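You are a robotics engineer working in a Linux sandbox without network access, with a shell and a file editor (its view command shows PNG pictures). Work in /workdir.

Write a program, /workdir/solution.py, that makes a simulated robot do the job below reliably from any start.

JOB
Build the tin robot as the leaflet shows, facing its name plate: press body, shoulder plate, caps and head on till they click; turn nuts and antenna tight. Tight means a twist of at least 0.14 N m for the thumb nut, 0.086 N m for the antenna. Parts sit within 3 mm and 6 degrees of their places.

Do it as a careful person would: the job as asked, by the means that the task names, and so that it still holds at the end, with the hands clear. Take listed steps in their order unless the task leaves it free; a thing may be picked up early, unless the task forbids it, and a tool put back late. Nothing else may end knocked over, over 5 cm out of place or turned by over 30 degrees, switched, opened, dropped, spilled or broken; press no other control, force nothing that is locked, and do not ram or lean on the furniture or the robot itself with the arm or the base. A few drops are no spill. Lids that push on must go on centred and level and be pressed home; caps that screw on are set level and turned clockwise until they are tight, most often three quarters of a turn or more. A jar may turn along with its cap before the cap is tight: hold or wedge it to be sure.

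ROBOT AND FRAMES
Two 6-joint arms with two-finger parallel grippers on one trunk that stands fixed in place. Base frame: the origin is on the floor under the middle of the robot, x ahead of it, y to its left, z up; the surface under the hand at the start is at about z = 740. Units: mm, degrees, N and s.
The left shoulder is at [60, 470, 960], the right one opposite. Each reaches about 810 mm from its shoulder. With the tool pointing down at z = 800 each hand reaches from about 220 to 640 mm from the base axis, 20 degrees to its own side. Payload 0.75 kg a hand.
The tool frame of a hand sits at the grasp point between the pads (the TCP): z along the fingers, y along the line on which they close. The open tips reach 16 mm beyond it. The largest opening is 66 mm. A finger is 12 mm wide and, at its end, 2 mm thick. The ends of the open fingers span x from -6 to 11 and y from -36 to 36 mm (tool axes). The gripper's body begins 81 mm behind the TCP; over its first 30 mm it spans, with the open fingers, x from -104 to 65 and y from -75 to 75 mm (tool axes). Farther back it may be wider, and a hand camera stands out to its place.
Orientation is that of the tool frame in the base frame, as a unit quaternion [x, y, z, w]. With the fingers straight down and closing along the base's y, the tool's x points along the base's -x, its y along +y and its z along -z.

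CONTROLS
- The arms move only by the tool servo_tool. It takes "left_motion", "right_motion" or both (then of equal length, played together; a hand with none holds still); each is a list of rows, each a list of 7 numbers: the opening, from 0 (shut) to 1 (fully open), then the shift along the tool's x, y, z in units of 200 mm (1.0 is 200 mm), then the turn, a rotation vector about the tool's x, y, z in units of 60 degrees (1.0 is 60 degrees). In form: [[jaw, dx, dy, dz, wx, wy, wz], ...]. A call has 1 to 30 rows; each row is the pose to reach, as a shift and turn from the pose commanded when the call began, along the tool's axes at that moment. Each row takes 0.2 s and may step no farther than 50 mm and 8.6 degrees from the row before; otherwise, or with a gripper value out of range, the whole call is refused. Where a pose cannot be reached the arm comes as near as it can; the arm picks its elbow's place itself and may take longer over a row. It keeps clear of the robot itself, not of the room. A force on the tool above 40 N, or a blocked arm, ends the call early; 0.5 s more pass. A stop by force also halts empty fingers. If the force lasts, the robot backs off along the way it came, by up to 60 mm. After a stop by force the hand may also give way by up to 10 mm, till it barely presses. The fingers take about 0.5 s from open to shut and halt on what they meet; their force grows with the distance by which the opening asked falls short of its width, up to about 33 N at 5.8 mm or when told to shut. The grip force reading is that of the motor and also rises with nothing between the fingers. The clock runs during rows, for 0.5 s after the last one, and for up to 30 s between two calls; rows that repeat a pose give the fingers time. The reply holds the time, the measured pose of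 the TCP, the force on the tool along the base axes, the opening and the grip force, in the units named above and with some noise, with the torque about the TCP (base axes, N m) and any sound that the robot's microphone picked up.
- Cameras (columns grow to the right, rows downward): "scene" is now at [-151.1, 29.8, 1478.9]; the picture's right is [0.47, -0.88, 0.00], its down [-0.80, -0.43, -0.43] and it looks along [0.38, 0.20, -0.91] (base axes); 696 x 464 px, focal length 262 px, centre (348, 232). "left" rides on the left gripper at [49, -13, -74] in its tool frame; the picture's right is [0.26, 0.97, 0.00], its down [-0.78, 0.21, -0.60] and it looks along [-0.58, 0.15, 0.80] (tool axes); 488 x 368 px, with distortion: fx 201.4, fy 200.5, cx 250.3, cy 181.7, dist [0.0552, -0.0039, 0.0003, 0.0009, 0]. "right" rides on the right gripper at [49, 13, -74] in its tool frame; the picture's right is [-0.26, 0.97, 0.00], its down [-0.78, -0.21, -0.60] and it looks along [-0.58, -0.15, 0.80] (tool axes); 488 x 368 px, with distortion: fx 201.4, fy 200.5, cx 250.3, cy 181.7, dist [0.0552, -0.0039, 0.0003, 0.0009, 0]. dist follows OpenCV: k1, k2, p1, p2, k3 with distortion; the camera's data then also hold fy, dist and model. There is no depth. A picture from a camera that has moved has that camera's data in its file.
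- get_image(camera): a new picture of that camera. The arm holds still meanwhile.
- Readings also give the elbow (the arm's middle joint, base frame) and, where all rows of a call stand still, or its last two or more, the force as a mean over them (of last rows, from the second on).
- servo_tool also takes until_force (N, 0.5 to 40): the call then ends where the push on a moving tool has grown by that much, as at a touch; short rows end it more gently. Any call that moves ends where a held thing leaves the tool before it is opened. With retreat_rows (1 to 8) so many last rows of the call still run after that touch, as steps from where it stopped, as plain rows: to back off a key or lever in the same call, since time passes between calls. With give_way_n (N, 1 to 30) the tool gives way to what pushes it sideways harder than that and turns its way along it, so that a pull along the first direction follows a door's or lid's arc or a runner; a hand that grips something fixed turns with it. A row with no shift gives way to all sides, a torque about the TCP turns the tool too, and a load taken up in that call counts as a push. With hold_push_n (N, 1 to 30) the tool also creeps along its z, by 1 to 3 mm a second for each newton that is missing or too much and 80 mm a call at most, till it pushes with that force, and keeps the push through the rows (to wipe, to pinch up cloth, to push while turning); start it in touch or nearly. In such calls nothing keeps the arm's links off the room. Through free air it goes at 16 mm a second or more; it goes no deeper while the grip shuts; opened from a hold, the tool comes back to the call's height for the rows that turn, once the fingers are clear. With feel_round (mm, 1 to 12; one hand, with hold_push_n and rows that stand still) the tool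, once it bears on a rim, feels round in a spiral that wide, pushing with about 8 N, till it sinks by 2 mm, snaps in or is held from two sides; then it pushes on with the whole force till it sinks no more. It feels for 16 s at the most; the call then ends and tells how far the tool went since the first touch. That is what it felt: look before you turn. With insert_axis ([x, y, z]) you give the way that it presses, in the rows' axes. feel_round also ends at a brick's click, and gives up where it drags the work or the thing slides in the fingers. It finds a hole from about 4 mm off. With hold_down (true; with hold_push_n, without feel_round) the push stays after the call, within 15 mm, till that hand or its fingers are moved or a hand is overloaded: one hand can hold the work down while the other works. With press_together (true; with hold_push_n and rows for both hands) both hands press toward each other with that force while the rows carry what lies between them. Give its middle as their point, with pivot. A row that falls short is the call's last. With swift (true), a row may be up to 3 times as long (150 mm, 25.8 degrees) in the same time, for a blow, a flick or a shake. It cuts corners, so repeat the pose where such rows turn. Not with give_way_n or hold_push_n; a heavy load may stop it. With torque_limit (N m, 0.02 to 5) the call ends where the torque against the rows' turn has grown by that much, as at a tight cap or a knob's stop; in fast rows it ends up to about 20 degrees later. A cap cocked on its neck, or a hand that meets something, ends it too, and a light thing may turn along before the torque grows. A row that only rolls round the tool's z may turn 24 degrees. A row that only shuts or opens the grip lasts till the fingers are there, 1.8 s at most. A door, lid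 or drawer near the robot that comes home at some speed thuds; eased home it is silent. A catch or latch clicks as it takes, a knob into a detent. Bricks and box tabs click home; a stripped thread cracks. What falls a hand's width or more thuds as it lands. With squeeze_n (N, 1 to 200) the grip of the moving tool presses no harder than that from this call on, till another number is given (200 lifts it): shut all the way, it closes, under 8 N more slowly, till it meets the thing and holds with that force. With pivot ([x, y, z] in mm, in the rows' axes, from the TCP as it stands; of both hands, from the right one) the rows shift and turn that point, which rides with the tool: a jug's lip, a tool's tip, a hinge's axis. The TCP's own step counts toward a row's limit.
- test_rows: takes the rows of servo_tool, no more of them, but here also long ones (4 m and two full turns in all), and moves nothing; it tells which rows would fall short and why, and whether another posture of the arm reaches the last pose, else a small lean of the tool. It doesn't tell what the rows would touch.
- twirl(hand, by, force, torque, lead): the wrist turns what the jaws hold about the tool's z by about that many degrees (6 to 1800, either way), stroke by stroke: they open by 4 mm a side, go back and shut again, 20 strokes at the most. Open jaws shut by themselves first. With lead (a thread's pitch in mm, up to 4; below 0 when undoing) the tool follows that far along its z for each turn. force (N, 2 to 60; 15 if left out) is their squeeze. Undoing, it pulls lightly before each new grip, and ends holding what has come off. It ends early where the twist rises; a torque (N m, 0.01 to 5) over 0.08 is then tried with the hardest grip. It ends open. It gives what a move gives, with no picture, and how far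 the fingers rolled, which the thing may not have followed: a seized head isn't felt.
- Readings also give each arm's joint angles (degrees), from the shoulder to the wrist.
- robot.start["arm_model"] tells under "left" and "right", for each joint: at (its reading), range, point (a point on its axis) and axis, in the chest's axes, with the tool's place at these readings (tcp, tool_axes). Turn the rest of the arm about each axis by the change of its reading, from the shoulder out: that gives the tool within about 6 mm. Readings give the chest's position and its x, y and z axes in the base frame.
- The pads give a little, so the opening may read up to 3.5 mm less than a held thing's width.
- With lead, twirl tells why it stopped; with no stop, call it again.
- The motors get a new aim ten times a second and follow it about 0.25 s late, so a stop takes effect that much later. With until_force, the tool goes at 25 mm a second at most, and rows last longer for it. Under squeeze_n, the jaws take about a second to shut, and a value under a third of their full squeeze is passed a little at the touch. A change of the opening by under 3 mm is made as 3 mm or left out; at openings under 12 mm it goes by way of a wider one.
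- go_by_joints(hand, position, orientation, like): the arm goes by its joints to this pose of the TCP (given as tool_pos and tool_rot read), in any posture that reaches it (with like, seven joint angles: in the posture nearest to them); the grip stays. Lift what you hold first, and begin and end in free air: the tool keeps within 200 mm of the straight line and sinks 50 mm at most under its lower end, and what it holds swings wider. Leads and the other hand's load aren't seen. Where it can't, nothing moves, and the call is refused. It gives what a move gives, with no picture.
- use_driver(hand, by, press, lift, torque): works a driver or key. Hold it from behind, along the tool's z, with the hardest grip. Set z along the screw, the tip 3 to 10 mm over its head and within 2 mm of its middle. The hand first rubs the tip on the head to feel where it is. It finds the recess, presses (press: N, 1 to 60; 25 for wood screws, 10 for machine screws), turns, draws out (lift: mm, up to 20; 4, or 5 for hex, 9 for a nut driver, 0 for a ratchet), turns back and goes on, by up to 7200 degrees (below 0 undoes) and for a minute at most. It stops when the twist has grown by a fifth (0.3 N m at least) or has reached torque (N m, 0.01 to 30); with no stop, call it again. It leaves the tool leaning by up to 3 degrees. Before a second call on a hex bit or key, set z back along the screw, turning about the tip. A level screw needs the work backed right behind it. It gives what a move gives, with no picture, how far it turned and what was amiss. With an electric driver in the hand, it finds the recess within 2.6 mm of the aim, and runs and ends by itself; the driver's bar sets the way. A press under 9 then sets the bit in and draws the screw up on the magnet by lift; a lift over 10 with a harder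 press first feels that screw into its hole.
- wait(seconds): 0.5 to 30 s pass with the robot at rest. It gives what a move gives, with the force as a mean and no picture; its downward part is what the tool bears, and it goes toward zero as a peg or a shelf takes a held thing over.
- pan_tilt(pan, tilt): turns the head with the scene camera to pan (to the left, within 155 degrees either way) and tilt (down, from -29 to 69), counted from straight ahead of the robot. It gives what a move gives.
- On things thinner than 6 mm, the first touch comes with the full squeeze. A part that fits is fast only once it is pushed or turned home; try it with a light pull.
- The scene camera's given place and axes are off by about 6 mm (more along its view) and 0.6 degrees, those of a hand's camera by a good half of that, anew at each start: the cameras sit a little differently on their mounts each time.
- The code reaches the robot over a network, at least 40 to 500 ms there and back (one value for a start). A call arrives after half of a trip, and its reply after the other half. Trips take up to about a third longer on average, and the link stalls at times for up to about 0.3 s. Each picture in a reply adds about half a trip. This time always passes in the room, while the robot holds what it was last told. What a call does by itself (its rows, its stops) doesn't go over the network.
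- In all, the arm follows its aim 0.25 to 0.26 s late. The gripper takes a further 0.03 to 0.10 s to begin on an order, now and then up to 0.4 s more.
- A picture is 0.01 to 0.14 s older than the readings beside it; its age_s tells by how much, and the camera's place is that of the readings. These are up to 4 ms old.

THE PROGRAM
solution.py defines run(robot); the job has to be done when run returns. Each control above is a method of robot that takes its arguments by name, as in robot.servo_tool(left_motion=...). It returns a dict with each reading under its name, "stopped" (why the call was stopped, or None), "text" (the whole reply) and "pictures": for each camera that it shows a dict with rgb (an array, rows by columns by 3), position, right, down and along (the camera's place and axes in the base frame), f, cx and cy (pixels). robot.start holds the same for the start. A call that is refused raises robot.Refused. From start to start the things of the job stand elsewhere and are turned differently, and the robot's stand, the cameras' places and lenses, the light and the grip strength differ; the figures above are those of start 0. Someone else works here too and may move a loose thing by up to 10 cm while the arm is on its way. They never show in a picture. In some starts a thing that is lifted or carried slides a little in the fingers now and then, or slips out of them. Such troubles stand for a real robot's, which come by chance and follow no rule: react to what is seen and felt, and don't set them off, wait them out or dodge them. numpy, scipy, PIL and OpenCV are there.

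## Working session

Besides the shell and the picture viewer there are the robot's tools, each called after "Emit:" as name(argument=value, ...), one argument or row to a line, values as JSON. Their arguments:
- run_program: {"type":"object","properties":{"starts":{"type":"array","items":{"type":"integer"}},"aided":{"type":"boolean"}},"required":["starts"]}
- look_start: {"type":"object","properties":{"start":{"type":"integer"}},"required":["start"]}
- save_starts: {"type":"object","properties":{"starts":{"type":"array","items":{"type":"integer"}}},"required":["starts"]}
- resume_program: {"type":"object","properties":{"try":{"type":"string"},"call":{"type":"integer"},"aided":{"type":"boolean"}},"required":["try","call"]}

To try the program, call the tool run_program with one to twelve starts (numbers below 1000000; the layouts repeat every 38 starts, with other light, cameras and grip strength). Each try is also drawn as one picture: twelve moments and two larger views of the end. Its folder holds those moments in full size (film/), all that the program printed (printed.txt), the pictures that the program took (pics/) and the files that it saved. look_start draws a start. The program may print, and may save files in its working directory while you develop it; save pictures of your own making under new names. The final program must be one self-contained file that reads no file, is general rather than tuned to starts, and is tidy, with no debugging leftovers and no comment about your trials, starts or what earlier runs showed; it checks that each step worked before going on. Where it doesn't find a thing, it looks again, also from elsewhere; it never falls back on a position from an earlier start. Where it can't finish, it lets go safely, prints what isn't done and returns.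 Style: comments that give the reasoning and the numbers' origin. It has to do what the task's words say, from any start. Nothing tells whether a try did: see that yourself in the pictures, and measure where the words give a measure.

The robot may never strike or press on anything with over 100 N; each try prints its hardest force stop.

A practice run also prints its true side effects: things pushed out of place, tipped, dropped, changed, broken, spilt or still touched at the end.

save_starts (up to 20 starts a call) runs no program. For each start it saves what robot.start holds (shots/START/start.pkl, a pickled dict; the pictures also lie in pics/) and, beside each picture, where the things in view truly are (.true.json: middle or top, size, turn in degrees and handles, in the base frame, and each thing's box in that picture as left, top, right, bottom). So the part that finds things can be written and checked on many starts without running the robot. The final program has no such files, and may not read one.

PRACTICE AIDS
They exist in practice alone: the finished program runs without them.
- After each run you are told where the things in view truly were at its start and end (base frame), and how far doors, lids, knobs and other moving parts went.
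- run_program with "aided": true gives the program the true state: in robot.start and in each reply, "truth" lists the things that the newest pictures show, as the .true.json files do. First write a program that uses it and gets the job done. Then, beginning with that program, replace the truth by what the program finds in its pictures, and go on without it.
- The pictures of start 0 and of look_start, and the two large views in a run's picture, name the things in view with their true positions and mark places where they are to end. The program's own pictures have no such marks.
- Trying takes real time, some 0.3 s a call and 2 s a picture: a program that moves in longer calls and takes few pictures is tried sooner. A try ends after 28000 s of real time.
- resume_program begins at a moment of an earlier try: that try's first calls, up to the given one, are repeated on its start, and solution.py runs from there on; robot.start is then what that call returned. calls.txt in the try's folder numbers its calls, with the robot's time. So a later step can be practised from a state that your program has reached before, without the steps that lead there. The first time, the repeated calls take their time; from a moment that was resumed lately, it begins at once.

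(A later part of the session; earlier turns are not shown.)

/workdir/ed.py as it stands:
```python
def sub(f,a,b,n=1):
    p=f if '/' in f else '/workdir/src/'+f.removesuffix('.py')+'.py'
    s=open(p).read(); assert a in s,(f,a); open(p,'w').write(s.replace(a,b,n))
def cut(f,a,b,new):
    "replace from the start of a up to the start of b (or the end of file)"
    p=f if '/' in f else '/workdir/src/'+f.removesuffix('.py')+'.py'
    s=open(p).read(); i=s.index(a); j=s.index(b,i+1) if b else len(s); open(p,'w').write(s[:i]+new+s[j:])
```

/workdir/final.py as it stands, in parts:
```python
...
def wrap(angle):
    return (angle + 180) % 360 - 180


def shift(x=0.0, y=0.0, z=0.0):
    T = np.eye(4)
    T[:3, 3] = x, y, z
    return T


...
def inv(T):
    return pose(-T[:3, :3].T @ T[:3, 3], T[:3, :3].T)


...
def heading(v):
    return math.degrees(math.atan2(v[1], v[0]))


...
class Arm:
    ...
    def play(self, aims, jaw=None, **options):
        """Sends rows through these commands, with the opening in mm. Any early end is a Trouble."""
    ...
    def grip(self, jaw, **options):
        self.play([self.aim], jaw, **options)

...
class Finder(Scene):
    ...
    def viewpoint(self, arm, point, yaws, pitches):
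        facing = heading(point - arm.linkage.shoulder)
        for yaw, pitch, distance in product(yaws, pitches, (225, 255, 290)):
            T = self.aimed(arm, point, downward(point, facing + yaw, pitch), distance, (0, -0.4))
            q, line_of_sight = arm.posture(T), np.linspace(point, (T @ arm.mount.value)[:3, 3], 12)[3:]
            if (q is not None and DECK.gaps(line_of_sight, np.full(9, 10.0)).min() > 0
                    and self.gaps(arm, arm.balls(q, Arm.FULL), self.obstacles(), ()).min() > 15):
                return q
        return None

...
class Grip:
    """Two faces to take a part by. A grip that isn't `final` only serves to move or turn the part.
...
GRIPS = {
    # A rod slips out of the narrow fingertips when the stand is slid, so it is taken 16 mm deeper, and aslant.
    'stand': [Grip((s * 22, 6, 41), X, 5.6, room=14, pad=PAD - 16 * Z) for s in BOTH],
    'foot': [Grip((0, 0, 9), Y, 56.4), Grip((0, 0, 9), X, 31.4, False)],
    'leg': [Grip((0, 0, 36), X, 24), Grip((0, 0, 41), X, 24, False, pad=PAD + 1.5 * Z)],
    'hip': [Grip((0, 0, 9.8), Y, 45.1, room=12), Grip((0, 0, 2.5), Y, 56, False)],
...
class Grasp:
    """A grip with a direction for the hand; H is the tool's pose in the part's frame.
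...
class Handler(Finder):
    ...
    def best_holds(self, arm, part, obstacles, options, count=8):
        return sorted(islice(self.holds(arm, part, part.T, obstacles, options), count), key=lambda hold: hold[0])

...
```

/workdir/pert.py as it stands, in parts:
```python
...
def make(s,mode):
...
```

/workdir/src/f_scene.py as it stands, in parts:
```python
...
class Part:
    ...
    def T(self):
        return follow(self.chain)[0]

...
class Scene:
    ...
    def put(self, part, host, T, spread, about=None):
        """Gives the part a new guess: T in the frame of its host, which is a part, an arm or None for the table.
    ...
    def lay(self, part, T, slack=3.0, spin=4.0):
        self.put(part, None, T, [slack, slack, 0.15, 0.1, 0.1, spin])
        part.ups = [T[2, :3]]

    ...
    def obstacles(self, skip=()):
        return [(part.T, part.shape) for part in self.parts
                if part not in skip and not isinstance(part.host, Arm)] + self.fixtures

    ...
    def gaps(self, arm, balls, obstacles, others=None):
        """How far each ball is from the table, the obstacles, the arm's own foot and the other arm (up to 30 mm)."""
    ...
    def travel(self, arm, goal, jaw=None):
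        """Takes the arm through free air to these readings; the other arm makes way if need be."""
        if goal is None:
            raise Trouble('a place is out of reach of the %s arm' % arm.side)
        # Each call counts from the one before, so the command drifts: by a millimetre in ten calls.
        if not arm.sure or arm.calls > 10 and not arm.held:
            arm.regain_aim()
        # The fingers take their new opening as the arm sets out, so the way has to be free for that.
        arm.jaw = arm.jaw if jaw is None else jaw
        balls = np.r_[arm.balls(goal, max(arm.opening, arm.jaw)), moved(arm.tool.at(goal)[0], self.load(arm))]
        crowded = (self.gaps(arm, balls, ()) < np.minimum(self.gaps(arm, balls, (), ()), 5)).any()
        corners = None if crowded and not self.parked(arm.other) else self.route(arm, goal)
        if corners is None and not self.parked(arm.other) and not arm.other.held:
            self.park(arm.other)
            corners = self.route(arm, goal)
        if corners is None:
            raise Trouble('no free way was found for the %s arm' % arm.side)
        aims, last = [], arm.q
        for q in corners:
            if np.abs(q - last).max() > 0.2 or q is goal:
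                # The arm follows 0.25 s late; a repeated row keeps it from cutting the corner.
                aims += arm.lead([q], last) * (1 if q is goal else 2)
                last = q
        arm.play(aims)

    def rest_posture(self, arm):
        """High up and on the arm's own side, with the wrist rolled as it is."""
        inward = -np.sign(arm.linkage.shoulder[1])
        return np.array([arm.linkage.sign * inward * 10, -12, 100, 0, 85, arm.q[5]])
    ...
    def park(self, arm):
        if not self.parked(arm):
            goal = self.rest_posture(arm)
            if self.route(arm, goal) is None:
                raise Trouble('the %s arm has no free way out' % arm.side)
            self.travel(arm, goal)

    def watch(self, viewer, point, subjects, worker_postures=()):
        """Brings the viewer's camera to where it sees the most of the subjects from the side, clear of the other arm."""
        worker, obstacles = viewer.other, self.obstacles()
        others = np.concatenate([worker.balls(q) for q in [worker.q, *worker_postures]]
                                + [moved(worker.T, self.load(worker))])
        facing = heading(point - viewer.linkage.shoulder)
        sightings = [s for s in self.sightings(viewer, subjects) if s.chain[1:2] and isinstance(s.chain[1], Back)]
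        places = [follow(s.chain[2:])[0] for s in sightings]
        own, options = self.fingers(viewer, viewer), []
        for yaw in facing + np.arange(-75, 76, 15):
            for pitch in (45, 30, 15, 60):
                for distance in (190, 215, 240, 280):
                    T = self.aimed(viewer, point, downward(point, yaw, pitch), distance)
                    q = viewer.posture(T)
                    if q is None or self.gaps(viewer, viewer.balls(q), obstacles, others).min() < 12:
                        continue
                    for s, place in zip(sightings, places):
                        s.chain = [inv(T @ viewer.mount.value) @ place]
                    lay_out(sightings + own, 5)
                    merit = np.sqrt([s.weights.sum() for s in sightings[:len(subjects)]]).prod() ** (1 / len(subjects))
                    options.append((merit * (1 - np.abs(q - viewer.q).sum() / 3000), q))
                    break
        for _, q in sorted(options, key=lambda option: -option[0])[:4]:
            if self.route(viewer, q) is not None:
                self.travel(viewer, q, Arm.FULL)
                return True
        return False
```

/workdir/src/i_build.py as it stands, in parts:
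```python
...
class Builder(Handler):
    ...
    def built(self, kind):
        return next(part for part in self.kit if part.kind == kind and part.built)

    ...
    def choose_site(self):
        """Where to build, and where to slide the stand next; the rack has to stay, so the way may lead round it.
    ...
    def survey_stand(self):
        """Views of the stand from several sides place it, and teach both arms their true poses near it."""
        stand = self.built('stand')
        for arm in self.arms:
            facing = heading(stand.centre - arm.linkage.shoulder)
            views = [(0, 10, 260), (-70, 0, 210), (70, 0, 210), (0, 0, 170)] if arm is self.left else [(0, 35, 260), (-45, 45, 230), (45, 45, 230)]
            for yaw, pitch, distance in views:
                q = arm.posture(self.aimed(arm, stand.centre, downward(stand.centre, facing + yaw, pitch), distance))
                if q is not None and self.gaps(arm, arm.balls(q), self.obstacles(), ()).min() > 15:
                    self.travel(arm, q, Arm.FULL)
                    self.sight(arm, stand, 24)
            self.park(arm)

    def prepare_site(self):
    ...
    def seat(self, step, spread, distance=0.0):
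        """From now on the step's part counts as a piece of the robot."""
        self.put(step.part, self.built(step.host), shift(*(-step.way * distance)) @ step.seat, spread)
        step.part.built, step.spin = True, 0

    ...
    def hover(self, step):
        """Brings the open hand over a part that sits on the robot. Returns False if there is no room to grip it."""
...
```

```bash
cd /workdir && cat pert.py; wc -l dry.py dr.py; sed -n 1,200p dry.py
```

```text
from dr import *
import re
def logged(s):
    f=glob.glob('/workdir/runs/06[123]_start%d/out.txt'%(4180+s))[-1]; parts=[]; leaf=None
    for l in open(f):
        m=re.match(r'\d+\s+found (\w+) \[(.*?)\] \[(.*?)\] (\S+)',l)
        if m:
            k=m[1]; c=np.array(m[2].split(),float); up=np.array(m[3].split(),float)
            up=max(RESTS[k],key=lambda u:u@up); R=resting(SHAPES[k],up); R=turn(Z,float(m[4])-heading(R[:3,0]))@R
            T=shift(*(c-apply(R,SHAPES[k].centre))[:2])@R
            parts=[(a,U) for a,U in parts if np.linalg.norm(apply(U,SHAPES[a].centre)-c)>25 and (a!=k or k in TWINS)]+[(k,T)]
        m=re.match(r'\d+ leaflet \[(.*?)\]',l)
        if m: leaf=shift(*map(float,m[1].split()),740)
    return parts,leaf
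TOOLS=[json.load(open(f))['tools'] for f in sorted(glob.glob('lay2/*.json'))]
def make(s,mode):
    rng=np.random.default_rng(s*100+mode); sc=world(s); d=dict(layout(s))
    if os.path.exists('lay2/%d.json'%s):
        j=json.load(open('lay2/%d.json'%s)); parts=[(k,np.array(T)) for k,T in j['parts']]; leaf=np.array(j['leaflet']); sc.table=np.array(j['table'])
    else: parts,leaf=logged(s)
    sc.fixtures[1:]=[(shift(*rng.normal(0,4,2))@leaf,LEAFLET)]
    for k,T in parts:
        same=[p for p in sc.kit if p.kind==k]
        if any(p.guess and np.linalg.norm(p.centre-apply(T,SHAPES[k].centre))<30 for p in same): continue
        for p in same:
            if not p.guess: sc.lay(p,T); break
    for p in sc.kit:
        if p.host is None and p.guess:
            c=p.centre; near=min((c-a.linkage.shoulder for a in sc.arms),key=np.linalg.norm)*[1,1,0]
            if p.kind=='rack': near=(c-sc.left.linkage.shoulder)*[1,1,0]
            if mode in(1,2): v,a=8*unit(near),(5 if mode==1 else -5)*(0.4 if p.kind=='rack' else 1)
            elif mode==0: v,a=np.zeros(3),0
            else: v,a=rng.normal(0,4,3)*[1,1,0],rng.normal(0,1.5 if p.kind=='rack' else 4)
            sc.lay(p,shift(*(c+v))@turn(Z,a)@shift(*-c)@p.T)
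    for a,v in zip(sc.arms,TOOLS[rng.integers(len(TOOLS))]): a.tool.value=np.array(v)
    sc.__class__=Dry; sc.log=[]
    for a in sc.arms: sc.park(a); a.opening=66
    return sc
Dry.shove=lambda s,*a: s.log.append('SHOVE')
if __name__=='__main__':
    for mode in map(int,sys.argv[1].split(',')):
        for s in map(int,sys.argv[2:]):
            try: print(s,mode,*rehearse(make(s,mode)),flush=True)
            except Exception as e: import traceback; print(s,mode,'EXC',traceback.format_exc()[-300:].replace('\n',' '),flush=True)
  46 dry.py
  54 dr.py
 100 total
from xp import *
G.quiet=True
class Stub:
    class Refused(Exception): pass
    def __init__(s,start): s.start=start
def layout(s):
    things=[]
    for c in ('scene','left','right'): things+=json.load(open('/workdir/shots/%d/pics/000_%s.true.json'%(s,c)))['things']
    if os.path.exists('/workdir/lay/%d.json'%s): things+=json.load(open('/workdir/lay/%d.json'%s))
    out=[]
    for t in things:
        if t['name'] in NAME:
            n,T=truth_pose(t)
            if not any(n==m and np.linalg.norm(T[:3,3]-U[:3,3])<8 for m,U in out): out.append((n,T))
    return out
def world(s):
    sc=Job(Stub(pickle.load(open('/workdir/shots/%d/start.pkl'%s,'rb'))))
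    L=layout(s); d=dict(L)
    if 'key' in d and 'panel' in d:
        v=d['key'][:3,3]-d['panel'][:3,3]; R=shift(*d['panel'][:2,3],740)@turn(Z,heading(v))@shift(39.5); L.append(('rack',R))
    for n,T in L:
        if n not in RACKED:
            sc.lay(next(p for p in sc.kit if p.kind==n and not p.guess),T)
    p=Picture(sc.robot.start['pictures']['scene']); v=View(p,p.read)
    try: sc.map_table(v)
    except Exception as e: print('map',e)
    front=-sc.table[np.argmin(sc.table[:,0]),2]/sc.table[:,0].min()
    sc.table=hull([(front,-620),(front,790),(front+700,790),(front+700,-620)])
    return sc
def build_to(sc,k):
    st=sc.built('stand'); site=sc.choose_site()[0]
    if np.linalg.norm(site-st.T[:2,3])>=25: sc.lay(st,shift(*(site-st.T[:2,3]))@st.T)
    for step in sc.steps[:k]:
        step.part=next(p for p in sc.kit if p.kind==step.kind and not p.built); sc.seat(step,[.1]*6); step.done=True
if __name__=='__main__':
  for s in map(int,sys.argv[1:]):
    sc=world(s); o=[]
    if not sc.first('rack').guess or not sc.first('stand').guess: print(s,'no rack/stand'); continue
    build_to(sc,9)
    for k in (9,10):
        step=sc.steps[k]; p=step.part=sc.first(step.kind); f=sc.final_grasps(step)
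        H=list(sc.holds(sc.left,p,p.T,sc.obstacles([p,p.host]),f)); A=list(sc.holds(sc.left,p,p.T,sc.obstacles([p,p.host]),grasps(p.kind)))
        d=p.centre-sc.left.linkage.shoulder
        o.append('%s r%d a%d fin%d hold%d %s all%d'%(p.kind,np.hypot(*d[:2]),wrap(heading(p.T[:3,0])-heading(d)),len(f),len(H),sorted({(g.tilt*(1 if g.spin==0 else -1),g.skew) for c,g in H},key=lambda t:abs(t[0])+abs(t[1]))[:2],len(A)))
        sc.seat(step,[.1]*6)
    print(s,'st',int(heading(sc.built('stand').T[:3,0])),' | '.join(o),flush=True)
```

```bash
cd /workdir && cat dr.py; cat xp.py | head -80
```

```text
from rp import *
class Dry(Job):
    def take_stock(s,needed): pass
    def survey_stand(s): pass
    def park(s,arm): arm.tool.q=s.rest_posture(arm)
    def travel(s,arm,goal,jaw=None):
        if goal is None: raise Trouble('out of reach')
        if s.route(arm,goal) is None: s.log.append('NOROUTE')
        arm.tool.q=goal
    def sight(s,*a): pass
    def close_on(s,arm,part,g):
        s.park(arm.other); s.travel(arm,arm.posture(s.tool_for(part.T,g)@shift(0,0,-s.BACK),None,.5))
        arm.tool.q=arm.posture(s.tool_for(part.T,g)); arm.glide=lambda *p,**k: setattr(arm.tool,'q',arm.line([arm.T,*p],20,arm.q)[-1]); arm.grip=lambda *a,**k:None
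        return True
    def pick(s,arm,part,g):
        s.close_on(arm,part,g); s.cur=part; arm.grasp=g; arm.glide(raised(arm.T,30)); return True
    def set_down(s,arm,P,blind=False):
        s.log.append(s.cur.kind[:3]+arm.side[0]+('s%d'%arm.grasp.slew if arm.grasp.slew else '')); s.lay(s.cur,settled(s.cur.shape,P))
    def drag_stand(s,site): s.log.append('DRAG'); Job.drag_stand(s,site); s.lay(s.built('stand'),s.built('stand').T)
def scene(s,truth):
    if os.path.exists('lay/%d.pkl'%s):
        sc=load('../lay/%d.pkl'%s); L=layout(s); d=dict(L)
        for k,m in (('stand','stand'),('rack','key')):
            p=sc.first(k)
            if abs(wrap(heading(sc.first(m).T[:3,0])-heading(d[m][:3,0])))>90: sc.lay(p,p.T@turn(Z,180))
        if truth:
            w=world(s)
            for p in sc.kit:
                if p.host is None and not any(q.kind==p.kind and np.linalg.norm(q.centre-p.centre)<25 for q in w.parts):
                    for q in w.missing():
                        if q.kind==p.kind: w.lay(q,p.T); break
            w.table=sc.table; w.fixtures=sc.fixtures; sc=w
    else: sc=world(s)
    sc.__class__=Dry; sc.log=[]
    for a in sc.arms: sc.park(a); a.opening=66
    return sc
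def rehearse(sc):
    t0=time.time(); fails=[]
    try: sc.prepare_site()
    except Trouble as e: fails.append('SETUP '+str(e))
    sc.log.append('|')
    for step in sc.steps:
        kin=[p for p in sc.parts if p.kind==step.kind and not p.built]
        if kin:
            step.part=sc.choose(step)
            try: sc.fetch(step.part,sc.final_grasps(step))
            except Trouble as e: fails.append('%s at %s'%(e,step.part.centre[:2].round())); 
        else: step.part=next(p for p in sc.kit if p.kind==step.kind and not p.built); sc.log.append('?'+step.kind)
        sc.seat(step,[.1]*6); step.done=True; sc.park(sc.left)
    return ' '.join(sc.log),fails,round(time.time()-t0)
if __name__=='__main__':
    for s in map(int,sys.argv[2:]):
        try: print(s,*rehearse(scene(s,int(sys.argv[1]))),flush=True)
        except Exception as e: import traceback; print(s,traceback.format_exc()[-400:],flush=True)
# helpers for experiments
import dev
from dev import *
import pickle as _p
class G: every={}; n=0; t0=time.time(); quiet=False
def note(*a):
    if not G.quiet: open('out.txt','a').write('%d '%G.n+' '.join('%.2f'%x if isinstance(x,float) else str(x) for x in a)+'\n')
def note_joints(arm):
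    if G.quiet: return
    import re
    T,ax,pt=arm.linkage.frames(arm.q); M=np.array(eval(re.search(arm.side+r'_ft_torque: (\[.*?\])',arm.text).group(1)))
    tau=np.cross(ax,T[:3,3]-pt)@arm.force/1000+ax@M
    open('joints.txt','a').write(' '.join('%.3f'%x for x in np.r_[G.n,arm.side=='left',arm.sure,arm.q,arm.aim,arm.lean,tau])+'\n')
def note_fit(sc,viewers,views,parts,found,seen,jump):
    if G.quiet: return
    note('    fit',''.join(v.side[0] for v in viewers),' '.join('%s %.2f/%d'%(p.kind,found[p],seen[p]) for p in parts),'jump %.1f'%jump)
    for v,S in zip(viewers,views): cv2.imwrite('ov_%04d%s.jpg'%(G.n,v.side[0]),overlay(S,2,False))
def note_drafts(view,blob,best):
    note('    blob',len(blob),view.ground(blob.mean(0),12)[0][:2].round(),' | '.join('%s %s %d g%d q%.2f l%d'%(d.part.kind,'xyz'[np.abs(d.rest[2,:3]).argmax()]+'+-'[int(d.rest[2,:3].sum()<0)],heading((d.P@inv(d.rest))[:3,0]),d.gain,d.quality,d.lead) for d in sorted(best,key=lambda d:-d.lead)[:3]))
def note_error(e):
    if not isinstance(e,Trouble):
        import traceback; note('EXCEPTION',traceback.format_exc())
def note_view(sc,arm,point):
    if not G.quiet: sc.truth=sc.robot.truth; save(sc,'view',point)
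def note_stage(sc,tag):
    if G.quiet: return
    sc.truth=sc.robot.truth; save(sc,tag)
    k=tag.split()[-1]
    if sc.truth and tag.startswith('done'):
        for cam in ('left',): 
            note('   truth',[(np.round(to_step(inv(truth_pose(st)[1])@truth_pose(t)[1]),1).tolist()) for st in sc.truth if st['name']=='robot stand' for t in sc.truth if NAME.get(t['name'])==k and t['foot_top_z'][0]>750])
def report(sc):
    seen={}
    def grab(cam):
        sc.robot.get_image(camera=cam)
        for t in sc.robot.truth or []: seen[t['name'],tuple(np.round(t['centre']))]=t
    grab('scene'); st=sc.built('stand')
    for arm,yaw,z in ((sc.left,0,200),(sc.right,0,200)):
        p=st.T[:3,3]+z*Z; f=heading(p-arm.linkage.shoulder)
        for pitch,d in product((45,30,60),(200,240,280)):
            q=arm.posture(sc.aimed(arm,p,downward(p,f+yaw,pitch),d,(0,-.5)))
            if q is not None and sc.gaps(arm,arm.balls(q),sc.obstacles()).min()>15:
                sc.travel(arm,q,66); grab(arm.side); sc.park(arm); break
    json.dump(list(seen.values()),open('final.json','w'))
for _k in ('note_error','note_stage','note','note_joints','note_fit','note_drafts','note_view'): setattr(dev,_k,globals()[_k])
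class Rec:
    "wraps the robot: counts calls and logs"
    def __init__(s,robot,n0=0): s.r=robot; s.start=robot.start; s.Refused=robot.Refused; G.n=n0; s.truth=robot.start.get('truth'); s.log=open('log.txt','a'); s.last=robot.start
    def __getattr__(s,k):
        f=getattr(s.r,k)
        def call(**kw):
            t0=time.time()
            try: r=f(**kw)
            except s.Refused as e:
                note('REFUSED',k,e); raise
            G.n+=1; s.last=r
            if r.get('truth'):
                s.truth=r['truth']
                for t in r['truth']: G.every[t['name'],tuple(np.round(t['centre']))]=t
            t=r['text']; s.log.write('#%d %s %s real %.1f\n%s\n'%(G.n,k,{a:(b if 'motion' not in a else len(b)) for a,b in kw.items()},time.time()-t0,t if k!='get_image' else '')); s.log.flush()
            extra=[l for l in t.split('\n') if l and k!='get_image' and not l.startswith(('time_s','left_','right_','chest','head pan','left joints allow','right joints allow'))]
            if extra: note('  >>',k,' | '.join(extra)[:400])
            return r
        return call
class _P(_p.Pickler):
    def persistent_id(s,o):
        if isinstance(o,Rec): return 'robot'
        if o is Finder.UNKNOWN: return 'unknown'
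        if isinstance(o,Shape):
            for k,v in SHAPES.items():
                if o is v: return 'shape:'+k
        if isinstance(o,Grip):
            for k,v in GRIPS.items():
                if o in v: return 'grip:%s:%d'%(k,v.index(o))
class _U(_p.Unpickler):
    def persistent_load(s,i): return s.robot if i=='robot' else Finder.UNKNOWN if i=='unknown' else SHAPES[i[6:]] if i[0]=='s' else GRIPS[i.split(':')[1]][int(i.split(':')[2])]
def save(obj,tag='',point=None):
    obj.point=point
    for a in obj.arms: a.picture.maps={}
    _P(open('ck_%d.pkl'%G.n,'wb')).dump((G.n,obj)); note('CHECKPOINT',tag,'real %.0f'%(time.time()-G.t0))
```

```bash
cd /workdir && cp -r src src_bak15 && python - <<'E'
from ed import *
sub('f_scene','''        # The fingers take their new opening as the arm sets out, so the way has to be free for that.
        arm.jaw = arm.jaw if jaw is None else jaw
        balls = np.r_[arm.balls(goal, max(arm.opening, arm.jaw)), moved''','''        jaw = arm.jaw if jaw is None else jaw
        balls = np.r_[arm.balls(goal, max(arm.opening, jaw)), moved''')
sub('f_scene','''                last = q
        arm.play(aims)
''','''                last = q
        # The way is only known to be free for the fingers as they are, so they open wider at its end.
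        arm.play(aims, min(jaw, arm.jaw))
        if jaw > arm.jaw:
            arm.grip(jaw)
''')
sub('f_scene','self.gaps(viewer, viewer.balls(q), obstacles, others).min() < 12','self.gaps(viewer, viewer.balls(q, Arm.FULL), obstacles, others).min() < 12')
sub('i_build','self.gaps(arm, arm.balls(q), self.obstacles(), ()).min() > 15','self.gaps(arm, arm.balls(q, Arm.FULL), self.obstacles(), ()).min() > 15')
E
cat > hv2.py <<'E'
from pert import *
for s in map(int,sys.argv[1:]):
    sc=make(s,0); sc.prepare_site(); o=[]
    def hov(step,tag=''):
        if sc.hover(step):
            a=sc.left; g=sc.gaps(a,a.balls(a.q,66),sc.obstacles(),()).min(); g2=sc.gaps(a,a.balls(a.q,a.grasp.gape),sc.obstacles(),()).min()
            if g<6: o.append('%s%s %.0f/%.0f'%(tag,step.kind,g,g2))
        else: o.append(tag+step.kind+' none')
        sc.park(sc.left)
    for step in sc.steps:
        step.part=next(p for p in sc.kit if p.kind==step.kind and not p.built); sc.seat(step,[.1]*6); step.done=True
        hov(step)
    for step in sc.steps:
        if step.kind in('arm','head','key'): hov(step,'end:')
    print(s,o,flush=True)
E
(python hv2.py 0 1 2 3 4 5 > o1.txt 2>&1 &) ; timeout 500 python hv2.py 6 7 8 9 10 11 > o2.txt 2>&1; sleep 20; cat o1.txt o2.txt
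```

```text
0 ['panel none', 'end:key none', 'end:arm none', 'end:arm none']
1 ['panel none', 'end:key none']
2 ['panel none', 'end:key none']
3 ['panel none', 'end:key none']
4 ['panel none', 'end:key none', 'end:arm none']
5 ['panel none', 'end:key none']
6 ['panel none', 'end:key none']
7 ['panel none', 'end:key none']
8 ['panel none', 'end:key none']
9 ['panel none', 'end:key none']
10 ['panel none', 'end:key none']
11 ['panel none', 'end:key none']
```

```bash
cd /workdir && for f in $(ls -d runs/06[0-9]_* runs/07[0-3]_* 2>/dev/null); do [ -f $f/out.txt ] && grep -h "placed key" $f/out.txt | sed "s|^|${f#runs/} |"; done | cut -c1-130 | tail -90
```

```text
066_start106 525 placed key 0.71 -0.23 [ 0.   -0.33  0.74 -0.15 -0.09  0.77]
066_start52 578 placed key 0.68 -0.13 [ 0.   -0.6  -2.43  0.13  0.43 -1.55]
066_start52 583 placed key 0.70 -0.08 [ 0.   -0.7  -2.43  0.13  0.42 -1.66]
066_start52 589 placed key 0.74 -0.02 [ 0.   -0.21 -0.06  0.11  0.08 -0.4 ]
066_start58 497 placed key 0.71 -0.44 [ 0.   -0.56 -2.33  0.44  0.55 -0.45]
066_start58 503 placed key 0.69 -0.56 [ 0.   -0.57 -2.29  0.53  0.69 -0.4 ]
066_start58 509 placed key 0.70 -0.46 [ 0.    0.2   0.5  -0.46 -0.03  0.28]
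066_start73 544 placed key 0.69 -0.59 [ 0.    0.49 -2.26  0.12  0.51 -0.14]
066_start73 548 placed key 0.72 -0.48 [ 0.    0.5  -2.23  0.27  0.66 -0.34]
066_start73 554 placed key 0.75 -0.36 [ 0.    0.08 -0.77  0.23  0.15 -0.41]
067_start38 590 placed key 0.74 -0.42 [ 0.    0.07 -1.74  0.2   0.51 -0.52]
067_start39 512 placed key 0.76 -0.50 [ 0.    0.31 -2.51  0.03  0.47  0.17]
067_start39 516 placed key 0.64 -0.52 [ 0.    0.48 -2.44  0.06  0.52  0.18]
067_start39 522 placed key 0.65 -0.10 [ 0.    0.35  0.31  0.12 -0.06  0.39]
067_start51 600 placed key 0.69 -0.45 [ 0.   -0.8  -1.48  0.11  0.12 -1.24]
067_start53 630 placed key 0.79 -0.40 [ 0.   -1.15 -0.92  0.14  0.08 -0.9 ]
067_start62 560 placed key 0.71 -0.62 [ 0.    0.99 -1.82 -0.17  0.08 -0.37]
067_start62 564 placed key 0.75 -0.56 [ 0.    1.11 -1.72  0.01  0.23 -0.44]
067_start62 570 placed key 0.76 -0.32 [ 0.    0.72 -0.54  0.27  0.16  0.18]
067_start72 528 placed key 0.75 -1.05 [ 0.   -0.39 -2.37  0.13  0.41 -0.91]
067_start72 533 placed key 0.63 -0.99 [ 0.   -0.48 -2.37  0.29  0.44 -0.96]
067_start72 539 placed key 0.69 0.21 [ 0.   -0.3  -0.16 -0.1   0.22  0.59]
068_start3018 593 placed key 0.68 -0.13 [ 0.    0.47 -1.93 -0.15  0.23 -0.5 ]
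068_start3018 1042 placed key 0.00 0.37 [ 0.    1.85 -2.89 -0.48  0.28 -0.34]
068_start3514 544 placed key 0.68 0.05 [ 0.   -0.46 -2.44  0.07  0.51 -1.22]
068_start3514 1034 placed key 0.00 0.30 [ 0.   -0.41 -2.85 -0.34  0.83 -1.41]
068_start57 545 placed key 0.67 -0.23 [ 0.    0.89 -2.63 -0.21  0.5  -0.63]
068_start57 1099 placed key 0.00 0.23 [ 0.    0.39  0.32 -0.02 -0.    0.78]
068_start60 523 placed key 0.69 -0.09 [ 0.   -0.37 -2.34 -0.02  0.37 -1.29]
068_start60 988 placed key 0.00 -0.12 [ 0.   -0.11 -2.76 -1.09  0.51 -2.12]
068_start61 511 placed key 0.68 -0.19 [ 0.    0.43 -2.5   0.2   0.3  -0.82]
068_start61 962 placed key 0.82 4.89 [ 0.    0.84 -2.85  0.05  0.94  0.46]
068_start61 968 placed key 0.72 0.39 [ 0.    1.36 -0.1   0.15  0.06  3.12]
068_start64 558 placed key 0.78 0.00 [ 0.   -0.4  -2.22  0.26  0.46 -0.47]
068_start64 993 placed key 0.78 0.77 [ 0.   -0.79 -3.56  0.42  1.76 -1.15]
068_start66 527 placed key 0.74 -0.04 [ 0.   -0.8  -1.89  0.22  0.26 -0.81]
068_start66 1011 placed key 0.72 0.81 [ 0.   -0.35 -2.49  0.21  1.02 -0.81]
070_start118 504 placed key 0.74 0.04 [ 0.    0.58 -2.13  0.08  0.3   0.39]
070_start118 985 placed key 0.70 0.31 [ 0.    0.99 -2.54  0.42  1.44  0.09]
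070_start118 1002 placed key 0.69 0.38 [ 0.    0.92 -2.48  0.91  1.84 -1.03]
070_start125 688 placed key 0.77 0.07 [ 0.    0.22 -2.19 -0.13  0.47 -0.69]
070_start125 1149 placed key 0.64 0.25 [ 0.   -0.23 -2.7  -0.85  1.38 -0.63]
070_start125 1167 placed key 0.69 0.24 [ 0.   -1.08 -2.57 -1.05  1.72 -2.2 ]
070_start126 552 placed key 0.66 -0.56 [ 0.    0.45 -2.56 -0.11  0.5  -0.34]
070_start143 687 placed key 0.63 -0.23 [ 0.    0.01 -2.59 -0.08  0.34 -0.32]
070_start143 1084 placed key 0.65 0.24 [ 0.   -0.1  -2.91 -0.23  1.18 -1.1 ]
070_start143 1102 placed key 0.67 0.23 [ 0.    0.14 -2.72 -0.27  1.39 -0.55]
070_start146 488 placed key 0.62 0.12 [ 0.   -0.3  -1.73  0.38  0.24 -0.57]
070_start146 889 placed key 0.73 0.73 [ 0.   -0.05 -2.26  1.88  1.71  0.73]
070_start146 907 placed key 0.71 0.28 [ 0.   -1.03 -2.84  1.59  1.87 -1.18]
070_start147 487 placed key 0.62 0.10 [ 0.    0.35 -0.08  0.04 -0.03  0.96]
070_start147 914 placed key 0.74 0.43 [ 0.    2.8  -2.25  0.97  2.51  5.49]
070_start147 931 placed key 0.74 0.36 [ 0.    2.04 -2.64  2.34  2.69  4.68]
070_start151 515 placed key 0.75 -0.11 [ 0.    0.4  -2.1   0.49  0.3   0.4 ]
070_start151 1012 placed key 0.56 0.14 [ 0.    1.03 -2.24  1.11  1.44  0.5 ]
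070_start151 1030 placed key 0.61 0.42 [ 0.    0.28 -2.56  1.03  1.64 -1.58]
070_start3010 695 placed key 0.76 -0.40 [ 0.    0.76 -1.82  0.39  0.31 -0.6 ]
070_start5025 597 placed key 0.78 -0.01 [ 0.    0.91 -2.42 -0.36  0.54 -0.24]
070_start5025 1161 placed key 0.69 0.51 [ 0.    0.62 -2.76 -1.38  1.48 -0.68]
070_start5025 1179 placed key 0.71 0.50 [ 0.    0.25 -2.55 -1.57  1.88 -1.12]
073_start152 643 placed key 0.78 0.53 [ 0.   -1.01 -0.77  0.55  0.16 -1.36]
073_start152 1061 placed key 0.43 1.03 [ 0.   -1.02 -2.18  0.76  0.86 -1.39]
073_start152 1077 placed key 0.41 0.84 [ 0.   -2.14 -1.68  0.36  0.46 -3.53]
073_start160 701 placed key 0.72 0.15 [ 0.    0.18 -2.14 -0.04  0.31 -1.3 ]
073_start160 1140 placed key 0.66 0.11 [ 0.   -0.06 -2.53  0.54  1.45 -1.24]
073_start160 1159 placed key 0.65 0.42 [ 0.   -0.85 -2.52  0.37  1.53 -3.04]
073_start161 527 placed key 0.74 -0.26 [ 0.    0.75 -2.04  0.02  0.25 -0.58]
073_start161 956 placed key 0.71 -0.12 [ 0.    0.63 -2.5  -1.29  1.5  -0.64]
073_start161 974 placed key 0.72 -0.06 [ 0.   -0.63 -2.3  -1.48  1.81 -3.52]
073_start162 525 placed key 0.74 -0.37 [ 0.    1.17 -2.45 -0.43  0.14  1.43]
073_start162 951 placed key 0.71 0.74 [ 0.    1.51 -2.75 -1.43  1.26  0.74]
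073_start162 969 placed key 0.70 0.58 [ 0.    1.04 -2.7  -1.52  2.23 -0.17]
073_start164 551 placed key 0.72 0.06 [ 0.    0.95 -2.46 -0.21  0.51 -0.8 ]
073_start164 988 placed key 0.67 0.27 [ 0.    1.54 -2.51 -1.34  0.97 -0.76]
073_start164 1006 placed key 0.66 0.06 [ 0.    0.88 -2.54 -1.54  1.54 -2.14]
073_start171 516 placed key 0.70 0.43 [ 0.   -0.47 -2.24 -0.08  0.25 -1.11]
073_start171 961 placed key 0.70 0.54 [ 0.    0.17 -2.79 -1.11  1.37 -1.24]
073_start171 979 placed key 0.71 0.23 [ 0.   -0.4  -2.61 -1.29  1.94 -2.35]
073_start177 606 placed key 0.71 -0.71 [ 0.    0.61 -2.35  0.08  0.31 -0.67]
073_start177 1030 placed key 0.60 -0.38 [ 0.   -0.67 -2.32 -1.35  1.56 -3.08]
073_start177 1048 placed key 0.61 -0.26 [ 0.   -1.61 -2.18 -1.37  1.34 -4.12]
073_start181 497 placed key 0.64 -0.04 [ 0.    0.02 -2.49  0.06  0.28  0.29]
073_start181 919 placed key 0.69 0.26 [ 0.    0.18 -2.57 -0.48  1.55 -0.63]
073_start181 937 placed key 0.68 0.02 [ 0.   -0.1  -2.38 -0.66  2.08 -0.97]
073_start183 522 placed key 0.72 0.00 [ 0.    0.24 -1.69 -0.16  0.27 -0.23]
073_start183 1036 placed key 0.71 0.44 [ 0.    1.   -2.82 -1.05  0.88 -0.4 ]
073_start183 1054 placed key 0.69 0.35 [ 0.    0.69 -2.59 -1.11  1.51 -0.81]
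073_start189 445 placed key 0.61 -0.08 [ 0.    0.35 -2.01  0.08  0.33  0.74]
073_start189 887 placed key 0.65 0.13 [ 0.    0.61 -2.21  1.    1.48  1.8 ]
073_start189 905 placed key 0.70 -0.06 [ 0.   -0.1  -2.68  0.72  1.93  0.55]
```

```bash
cd /workdir && cat devsol.py; echo ------; cat resume.py; echo -----; cat probe.py; echo ----; cat dev.py; echo; cat make.py; sed -n 80,140p xp.py
```

```text
import sys; sys.path.insert(0,'/workdir')
from xp import *
def run(robot):
    if robot.start['time_s']>1:
        exec(open('/workdir/resume.py').read(),dict(globals(),robot=Rec(robot))); return
    sc=Job(Rec(robot)); n=int(os.getcwd().split('start')[-1])
    if 4180<=n<4300:
        sc.attempt(lambda: sc.take_stock(sc.kit)); save(sc,'stock'); json.dump(list(G.every.values()),open('/workdir/lay/%d.json'%(n%38),'w'))
        os.system('cp ck_%d.pkl /workdir/lay/%d.pkl; rm -f ck_*.pkl'%(G.n,n%38)); robot.pan_tilt(pan=150,tilt=-25); return
    if 1000<=n<2000:
        exec(open('/workdir/e4.py').read(),globals())
        K=['leg','cap','motor','foot','crown','arm','head','nut','antenna','hip','body','ring','shoulder']; k=(n*7)%13
        droptest(sc,(K[k:]+K[:k])*2,n)
    else:
        if 2000<=n<3000:
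            old=Builder.press
            Builder.press=lambda s,step,T: None if s.left.held else old(s,step,T)
        if 5000<=n<6000:
            old=Builder.press
            Builder.press=lambda s,step,T: None if step.pushes<3 and step in (s.steps[7],s.steps[14],s.steps[17]) else old(s,step,T)
        old2=Job.carry_out; once=[]
        def hook(s,step):
            if 3000<=n<3500 and step.kind=='nut' and not once:
                once.append(1); p=s.choose(step); s.lay(p,p.T@shift(0,0,14)@UNDER); note('HOOK nut flipped in the model')
            if 3500<=n<3800 and step.kind=='shoulder' and not once:
                once.append(1); k=s.steps[9]; s.hover(k); s.take_hold(k); a=s.left; a.grip(0)
                a.glide(shift(*(s.goal(k)[:3,0]*75))@a.T,step=6); a.grip(30); a.glide(raised(a.T,60)); note('HOOK key dropped')
            return old2(s,step)
        Job.carry_out=hook
        sc.run()
    note_stage(sc,'end'); report(sc)
------
sc=load('052_start1/ck_510.pkl',robot)
step=sc.steps[10]; step.part=p=sc.first('panel'); arm=sc.left
sc.fetch(p,sc.final_grasps(step))
sc.travel(arm,arm.posture(downward((540,380,790),20)@turn(X,35))); arm.grip(40); sc.lose(p)
try: sc.attempt(sc.carry_out,step)
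except Trouble as e: print(e)
note_stage(sc,'end'); sc.finish(); report(sc)
-----
def run(robot):
    print(robot.start['left_tool_pos'], robot.start['right_tool_pos'])
    for cam in ('scene', 'left', 'right'):
        r = robot.get_image(camera=cam)
        print(cam, [(t['name'], t['centre'], t['yaw'], t['tilt']) for t in r.get('truth', []) if 'key' in t['name'] or 'motor' in t['name'] or 'body' in t['name']])
----
import glob as _g, pickle, sys, os, time, json
for _f in sorted(_g.glob('/workdir/src/*.py')): exec(compile(open(_f).read(),_f,'exec'))
from mont import mont
np.set_printoptions(linewidth=200,suppress=True,precision=2)
def overlay(sightings,scale=3,crop=True,pad=12,size=None,flip=True):
    pic=sightings[0].picture
    im=cv2.resize(np.clip(pic.rgb[:,:,::-1],0,255).astype(np.uint8),None,fx=scale,fy=scale,interpolation=cv2.INTER_CUBIC)
    act=lay_out(sightings,2.0); pts=[]
    for s in act:
        s.find_edges(3); s.pull(.9)
        for uv,sh in zip(s.uv,s.shares):
            p=(uv+.5)*scale-.5; pts.append(p)
            cv2.circle(im,(int(p[0]*16),int(p[1]*16)),12,(0,255,0) if sh>.4 else (255,0,255),-1,cv2.LINE_AA,4)
    if crop and pts:
        pts=np.array(pts); lo=pts.min(0); hi=pts.max(0); c=(lo+hi)/2; h=int(max(hi-lo)/2+pad*scale)
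        im=cv2.getRectSubPix(im,(2*h,2*h),(round(c[0])-.5,round(c[1])-.5))
    if size: im=cv2.resize(im,(size,int(size*im.shape[0]/im.shape[1])),interpolation=cv2.INTER_AREA if im.shape[1]>size else cv2.INTER_CUBIC)
    return cv2.rotate(im,cv2.ROTATE_180) if flip else im
NAME={'robot stand':'stand','robot foot':'foot','robot leg':'leg','hip plate':'hip','spring motor':'motor','chest panel':'panel','winding key':'key','robot arm':'arm','neck ring':'ring','crown disc':'crown','thumb nut':'nut','robot body':'body','shoulder plate':'shoulder','robot head':'head','shoulder cap':'cap','antenna':'antenna'}
def truth_pose(t):
    n=NAME[t['name']]; T=shift(*t['centre'])@turn(Z,t['yaw'])@turn(X,t['tilt'])@shift(*-SHAPES[n].centre)
    if n not in('panel','key') and t['foot_top_z'][0]<742:
        T[2,3]+=740-(apply(T,SHAPES[n].vertices)[:,2].min() if t['tilt']>45 else T[2,3])
    return n,T

import glob,re,ast,sys
text=''.join(open(f).read() for f in sorted(glob.glob('/workdir/src/*.py')))
text=''.join(l for l in text.splitlines(True) if not re.match(r'\s*note(_\w+)?\(',l))
ast.parse(text); assert 'note' not in re.sub(r'#.*','',text), [l for l in text.splitlines() if 'note' in l]
open(sys.argv[1] if len(sys.argv)>1 else '/workdir/final.py','w').write(text); print(len(text.splitlines()),'lines')
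    _P(open('ck_%d.pkl'%G.n,'wb')).dump((G.n,obj)); note('CHECKPOINT',tag,'real %.0f'%(time.time()-G.t0))
def load(path,robot=None):
    u=_U(open('/workdir/runs/'+path,'rb')); u.robot=robot; G.n,obj=u.load()
    new=[Step(*s) for s in STEPS]
    for a,b in zip(getattr(obj,'steps',[]),new):
        a.__dict__.update({k:v for k,v in b.__dict__.items() if k not in('part','spin','done','begun') and (k!='pushes' or k not in a.__dict__)}); a.__dict__.setdefault('begun',False)
    for a in obj.arms: a.__dict__.setdefault('clicked',False); a.__dict__.setdefault('thudded',False); a.__dict__.setdefault('calls',0); a.__dict__.setdefault('stops',0); a.__dict__.setdefault('failures',0); a.picture.maps={}
    if hasattr(obj.left,'grasp') and not hasattr(obj.left.grasp.grip,'flat'): obj.left.grasp.grip.flat=False; obj.left.grasp.grip.short=0
    for p in obj.kit: p.__dict__.setdefault('ups',RESTS[p.kind][:1]); p.__dict__.setdefault('doubted',False); p.__dict__.setdefault('misses',0); p.__dict__.setdefault('whence',np.zeros(3))
    return obj
def stub(sc,things,extra=()):
    for n,T in [truth_pose(t) for t in things if t['name'] in NAME]+list(extra):
        if n not in('key','panel'): sc.lay(Part(n),T)
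def hull(pts): return ConvexHull(np.array(pts,float)).equations
class Aided(Builder):
    def seek(s,arm,part):
        c=[truth_pose(t)[1] for t in s.robot.truth if NAME.get(t['name'])==part.kind]
        note('SEEK',part.kind,len(c))
        if c and part.host is None: s.lay(part,min(c,key=lambda T:np.linalg.norm(T[:3,3]-part.T[:3,3])))
        s.fit([arm],[part],(12,8,4,2),30)
def setup4(robot):
    sc=Aided(robot); R=lambda k,up,x,y,yaw:(k,shift(x,y)@turn(Z,yaw)@resting(SHAPES[k],np.array(up,float)))
    things=json.load(open('/workdir/shots/4/pics/000_scene.true.json'))['things']
    stub(sc,things,[R('shoulder',Z,328.4,-37.9,65),R('head',Y,364+3,-385-7,-30),R('cap',Z,534,-101,0),R('cap',Z,640,-215,0),R('antenna',Y,594,-110,66),R('rack',Z,635.3,361.8,-84)])
    rack=sc.parts[-1]
    for n,T in [truth_pose(t) for t in things]:
        if n in('key','panel'): sc.put(Part(n),rack,inv(rack.T)@T,[1,.5,.5,2,1,1])
    sc.parts[0].built=True
    sc.fixtures=[(shift(712,156,740),LEAFLET)]; sc.table=hull([(270,-620),(270,790),(980,790),(980,-620)])
    sc.steps=[Step(*s) for s in STEPS]
    return sc
def nearest(sc,step):
    step.part=min((p for p in sc.parts if p.kind==step.kind and not p.built),key=lambda p:np.linalg.norm(p.centre-sc.left.linkage.shoulder))
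def do(sc,k):
    step=sc.steps[k]; nearest(sc,step); sc.fetch(step.part,sc.final_grasps(step)); save(sc,'held %d %s'%(k,step.kind))
    v=sc.put_on(step); save(sc,'in %d'%k)
    if step.finish=='screw': sc.screw(step)
    else:
        if step.finish=='press': sc.press(step)
        sc.leave(step,v)
    save(sc,'done %d %s'%(k,step.kind))
def why(sc,arm,part,g,P=None,obs=None):
    P=part.T if P is None else P; T=sc.tool_for(P,g); q=arm.posture(T)
    if q is None: return 'ik'
    way=[q]+[arm.posture(U,q,2.0) for U in (T@shift(0,0,-20),T@shift(0,0,-sc.BACK),raised(T,30))]
    if any(p is None for p in way): return 'ik2'
    b=np.concatenate([arm.balls(p,g.gape) for p in way[:3]])
    o=['low %.1f self %.1f'%(b[:,2].min()-740,part.shape.gaps(apply(inv(P),b[:,:3]),b[:,3]).min())]
    for p in sc.parts:
        d=p.shape.gaps(apply(inv(p.T),b[:,:3]),b[:,3]).min()
        if d<6 and p is not part: o.append('%s %.1f'%(p.kind,d))
    o.append('fix %.1f'%min(s.gaps(apply(inv(U),b[:,:3]),b[:,3]).min() for U,s in sc.fixtures)); o.append('tab %.1f'%(b[:,2]-b[:,3]-740)[b[:,3]>=5].min())
    return ' '.join(o)
def why_seat(sc,step,g):
    arm=sc.left; out=[]
    for spin in range(0,360,max(REPEAT.get(step.kind,360),90)):
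        way=[arm.posture(sc.goal(step,d,spin)@g.H,None,3.) for d in (step.gates[0]+20,step.gates[0],step.gates[0]/2,0)]
        if any(q is None for q in way): out.append('ik'); continue
        b=np.concatenate([arm.balls(q,g.grip.width+6) for q in way])
        out.append(str([(p.kind,round(float(d),1)) for p in sc.parts if p is not step.part for d in [p.shape.gaps(apply(inv(p.T),b[:,:3]),b[:,3]).min()] if d<4]))
    return out
```

```bash
cd /workdir && ls runs/068_start61 | head -70 | tr '\n' ' '; echo; grep -n "CHECKPOINT\|Trouble\|TROUBLE" runs/068_start61/out.txt | tail -30 | cut -c1-150; df -h /workdir | tail -1
```

```text
calls.txt ck_10.pkl ck_12.pkl ck_14.pkl ck_16.pkl ck_18.pkl ck_20.pkl ck_22.pkl ck_24.pkl ck_26.pkl ck_29.pkl ck_31.pkl ck_33.pkl ck_35.pkl ck_38.pkl ck_40.pkl ck_42.pkl ck_44.pkl ck_46.pkl ck_48.pkl ck_8.pkl film.png final.json log.txt out.txt ov_0008l.jpg ov_0010l.jpg ov_0012l.jpg ov_0014l.jpg ov_0016l.jpg ov_0018l.jpg ov_0020l.jpg ov_0022l.jpg ov_0024l.jpg ov_0026l.jpg ov_0029l.jpg ov_0031l.jpg ov_0033l.jpg ov_0035l.jpg ov_0038r.jpg ov_0040r.jpg ov_0042r.jpg ov_0044r.jpg ov_0046r.jpg ov_0048r.jpg ov_0051l.jpg ov_0053l.jpg ov_0055l.jpg ov_0057l.jpg ov_0060r.jpg ov_0063l.jpg ov_0067l.jpg ov_0069l.jpg ov_0075l.jpg ov_0082l.jpg ov_0084l.jpg ov_0086l.jpg ov_0088l.jpg ov_0090l.jpg ov_0094r.jpg ov_0097r.jpg ov_0101l.jpg ov_0105l.jpg ov_0107l.jpg ov_0111l.jpg ov_0111r.jpg ov_0118l.jpg ov_0118r.jpg ov_0122l.jpg ov_0122r.jpg 
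432:334 CHECKPOINT done nut real 971
439:342 CHECKPOINT held nut real 983
471:408 CHECKPOINT done nut real 1231
486:427 CHECKPOINT held body real 1275
506:449 CHECKPOINT done body real 1346
513:457 CHECKPOINT held motor real 1359
532:478 CHECKPOINT done motor real 1424
540:486 CHECKPOINT held key real 1436
620:512 CHECKPOINT done key real 1560
627:520 CHECKPOINT held panel real 1571
658:539 CHECKPOINT done panel real 1643
703:561 CHECKPOINT held shoulder real 1684
735:580 CHECKPOINT done shoulder real 1746
780:603 CHECKPOINT held arm real 1799
796:621 CHECKPOINT done arm real 1855
841:643 CHECKPOINT held arm real 1900
856:660 CHECKPOINT done arm real 1948
871:682 CHECKPOINT held cap real 1988
887:700 CHECKPOINT done cap real 2041
902:722 CHECKPOINT held cap real 2080
918:740 CHECKPOINT done cap real 2152
940:748 CHECKPOINT held ring real 2166
986:764 CHECKPOINT done ring real 2289
1010:799 CHECKPOINT held head real 2358
1027:818 CHECKPOINT done head real 2463
1042:840 CHECKPOINT held crown real 2503
1056:856 CHECKPOINT done crown real 2552
1071:878 CHECKPOINT held antenna real 2594
1099:928 CHECKPOINT done antenna real 2864
1123:971 CHECKPOINT end real 2988
/dev/vda        252G   20G   62G  24% /
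```

```bash
cd /workdir && grep -n "CHECKPOINT\|key " runs/068_start61/out.txt | awk -F: '$1>=612' | sed -E 's/^[0-9]+://' | sed -E 's/(fit [lr]+).*(key [0-9.]+\/[0-9]+).*/\1 \2/' | cut -c1-110 | head -90
```

```text
507     fit lr key 0.51/83
507     fit lr key 0.54/85
507     fit lr key 0.52/84
507     fit lr key 0.56/84
511     fit lr key 0.68/79
511 placed key 0.68 -0.19 [ 0.    0.43 -2.5   0.2   0.3  -0.82]
512 CHECKPOINT done key real 1560
520 CHECKPOINT held panel real 1571
525     fit l key 0.22/3
529     fit lr key 0.58/48
534     fit lr key 0.57/47
538     fit lr key 0.61/62
539 CHECKPOINT done panel real 1643
561 CHECKPOINT held shoulder real 1684
563     fit l key 0.00/0
563     fit l key 0.00/0
563     fit l key 0.00/0
563     fit l key 0.00/0
563     fit l key 0.00/0
563     fit l key 0.00/0
563     fit l key 0.00/0
563     fit l key 0.00/0
563     fit l key 0.00/0
563     fit l key 0.00/0
563     fit l key 0.00/0
563     fit l key 0.00/0
563     fit l key 0.00/0
563     fit l key 0.00/0
563     fit l key 0.00/0
563     fit l key 0.00/0
567     fit lr key 0.48/55
571     fit lr key 0.48/56
579     fit lr key 0.47/55
580 CHECKPOINT done shoulder real 1746
603 CHECKPOINT held arm real 1799
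621 CHECKPOINT done arm real 1855
643 CHECKPOINT held arm real 1900
645     fit l key 0.41/6
649     fit lr key 0.21/44
655     fit lr key 0.20/43
659     fit lr key 0.29/43
660 CHECKPOINT done arm real 1948
682 CHECKPOINT held cap real 1988
700 CHECKPOINT done cap real 2041
722 CHECKPOINT held cap real 2080
724     fit l key 0.00/0
728     fit lr key 0.36/25
733     fit lr key 0.38/25
739     fit lr key 0.40/25
740 CHECKPOINT done cap real 2152
748 CHECKPOINT held ring real 2166
750     fit l key 0.00/0
754     fit lr key 0.30/41
754     fit lr key 0.29/41
754     fit lr key 0.29/41
754     fit lr key 0.30/41
754     fit lr key 0.30/41
754     fit lr key 0.30/41
754     fit lr key 0.29/41
754     fit lr key 0.29/41
754     fit lr key 0.29/41
754     fit lr key 0.29/41
754     fit lr key 0.29/41
754     fit lr key 0.29/41
754     fit lr key 0.29/41
754     fit lr key 0.29/41
754     fit lr key 0.30/41
754     fit lr key 0.29/41
759     fit lr key 0.32/41
759     fit lr key 0.31/41
759     fit lr key 0.32/41
759     fit lr key 0.31/41
759     fit lr key 0.32/41
759     fit lr key 0.31/41
759     fit lr key 0.32/41
759     fit lr key 0.31/41
759     fit lr key 0.32/41
759     fit lr key 0.32/41
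759     fit lr key 0.32/41
759     fit lr key 0.32/41
759     fit lr key 0.32/41
759     fit lr key 0.32/41
759     fit lr key 0.32/41
759     fit lr key 0.32/41
763     fit lr key 0.29/41
763     fit lr key 0.29/41
763     fit lr key 0.30/41
764 CHECKPOINT done ring real 2289
799 CHECKPOINT held head real 2358
801     fit l key 0.00/0
```

```bash
cd /workdir && cat > hv2.py <<'E'
from pert import *
extra=Grip((8,0,-2),Y,3.8,False)
for s in map(int,sys.argv[1:]):
    sc=make(s,0); st=sc.built('stand'); site=sc.choose_site()[0]
    if np.linalg.norm(site-st.T[:2,3])>=25: sc.lay(st,shift(*(site-st.T[:2,3]))@st.T)
    for step in sc.steps:
        step.part=next(p for p in sc.kit if p.kind==step.kind and not p.built); sc.seat(step,[.1]*6); step.done=True
    k=sc.steps[9]; p=k.part; o=[]
    for d in (3.5,):
        sc.seat(k,[.1]*6,d); sc.put(p,p.host,inv(p.host.T)@shift(0,0,-2.5)@p.T,[.1]*6)
        obs=sc.obstacles([p,p.host])
        for name,grips in (('old',GRIPS['key'][:2]),('new',[extra])):
            GRIPS['key'].append(extra)
            opts=[Grasp(g,sp,t,room=10) for g in grips for sp in (0,180) for t in range(-55,56,5)]
            for a in sc.arms:
                h=sc.best_holds(a,p,obs,opts); o.append('%s %s %s'%(name,a.side[0],sorted({abs(g.tilt) for c,g in h})[:1]))
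            GRIPS['key'].pop()
    dd=st.T[:3,3]-sc.left.linkage.shoulder
    print(s,'r%d rel%d'%(np.hypot(*dd[:2]),wrap(heading(st.T[:3,0])-heading(dd))),' | '.join(o),flush=True)
E
(python hv2.py $(seq 0 18) > o1.txt 2>&1 &) ; timeout 500 python hv2.py $(seq 19 37) > o2.txt 2>&1; sleep 5; cat o1.txt o2.txt
```

```text
0 r474 rel83 old l [] | old r [] | new l [] | new r []
1 r480 rel-141 old l [] | old r [] | new l [] | new r []
2 r390 rel-55 old l [] | old r [] | new l [] | new r []
3 r402 rel-4 old l [] | old r [] | new l [] | new r []
19 r434 rel-51 old l [] | old r [] | new l [] | new r []
20 r484 rel-135 old l [] | old r [] | new l [] | new r []
Traceback (most recent call last):
  File "/workdir/hv2.py", line 4, in <module>
    sc=make(s,0); st=sc.built('stand'); site=sc.choose_site()[0]
  File "/workdir/pert.py", line 20, in make
    else: parts,leaf=logged(s)
                     ~~~~~~^^^
  File "/workdir/pert.py", line 4, in logged
    f=glob.glob('/workdir/runs/06[123]_start%d/out.txt'%(4180+s))[-1]; parts=[]; leaf=None
      ~~~~~~~~~~~~~~~~~~~~~~~~~~~~~~~~~~~~~~~~~~~~~~~~~~~~~~~~~~~^^^^
IndexError: list index out of range
```

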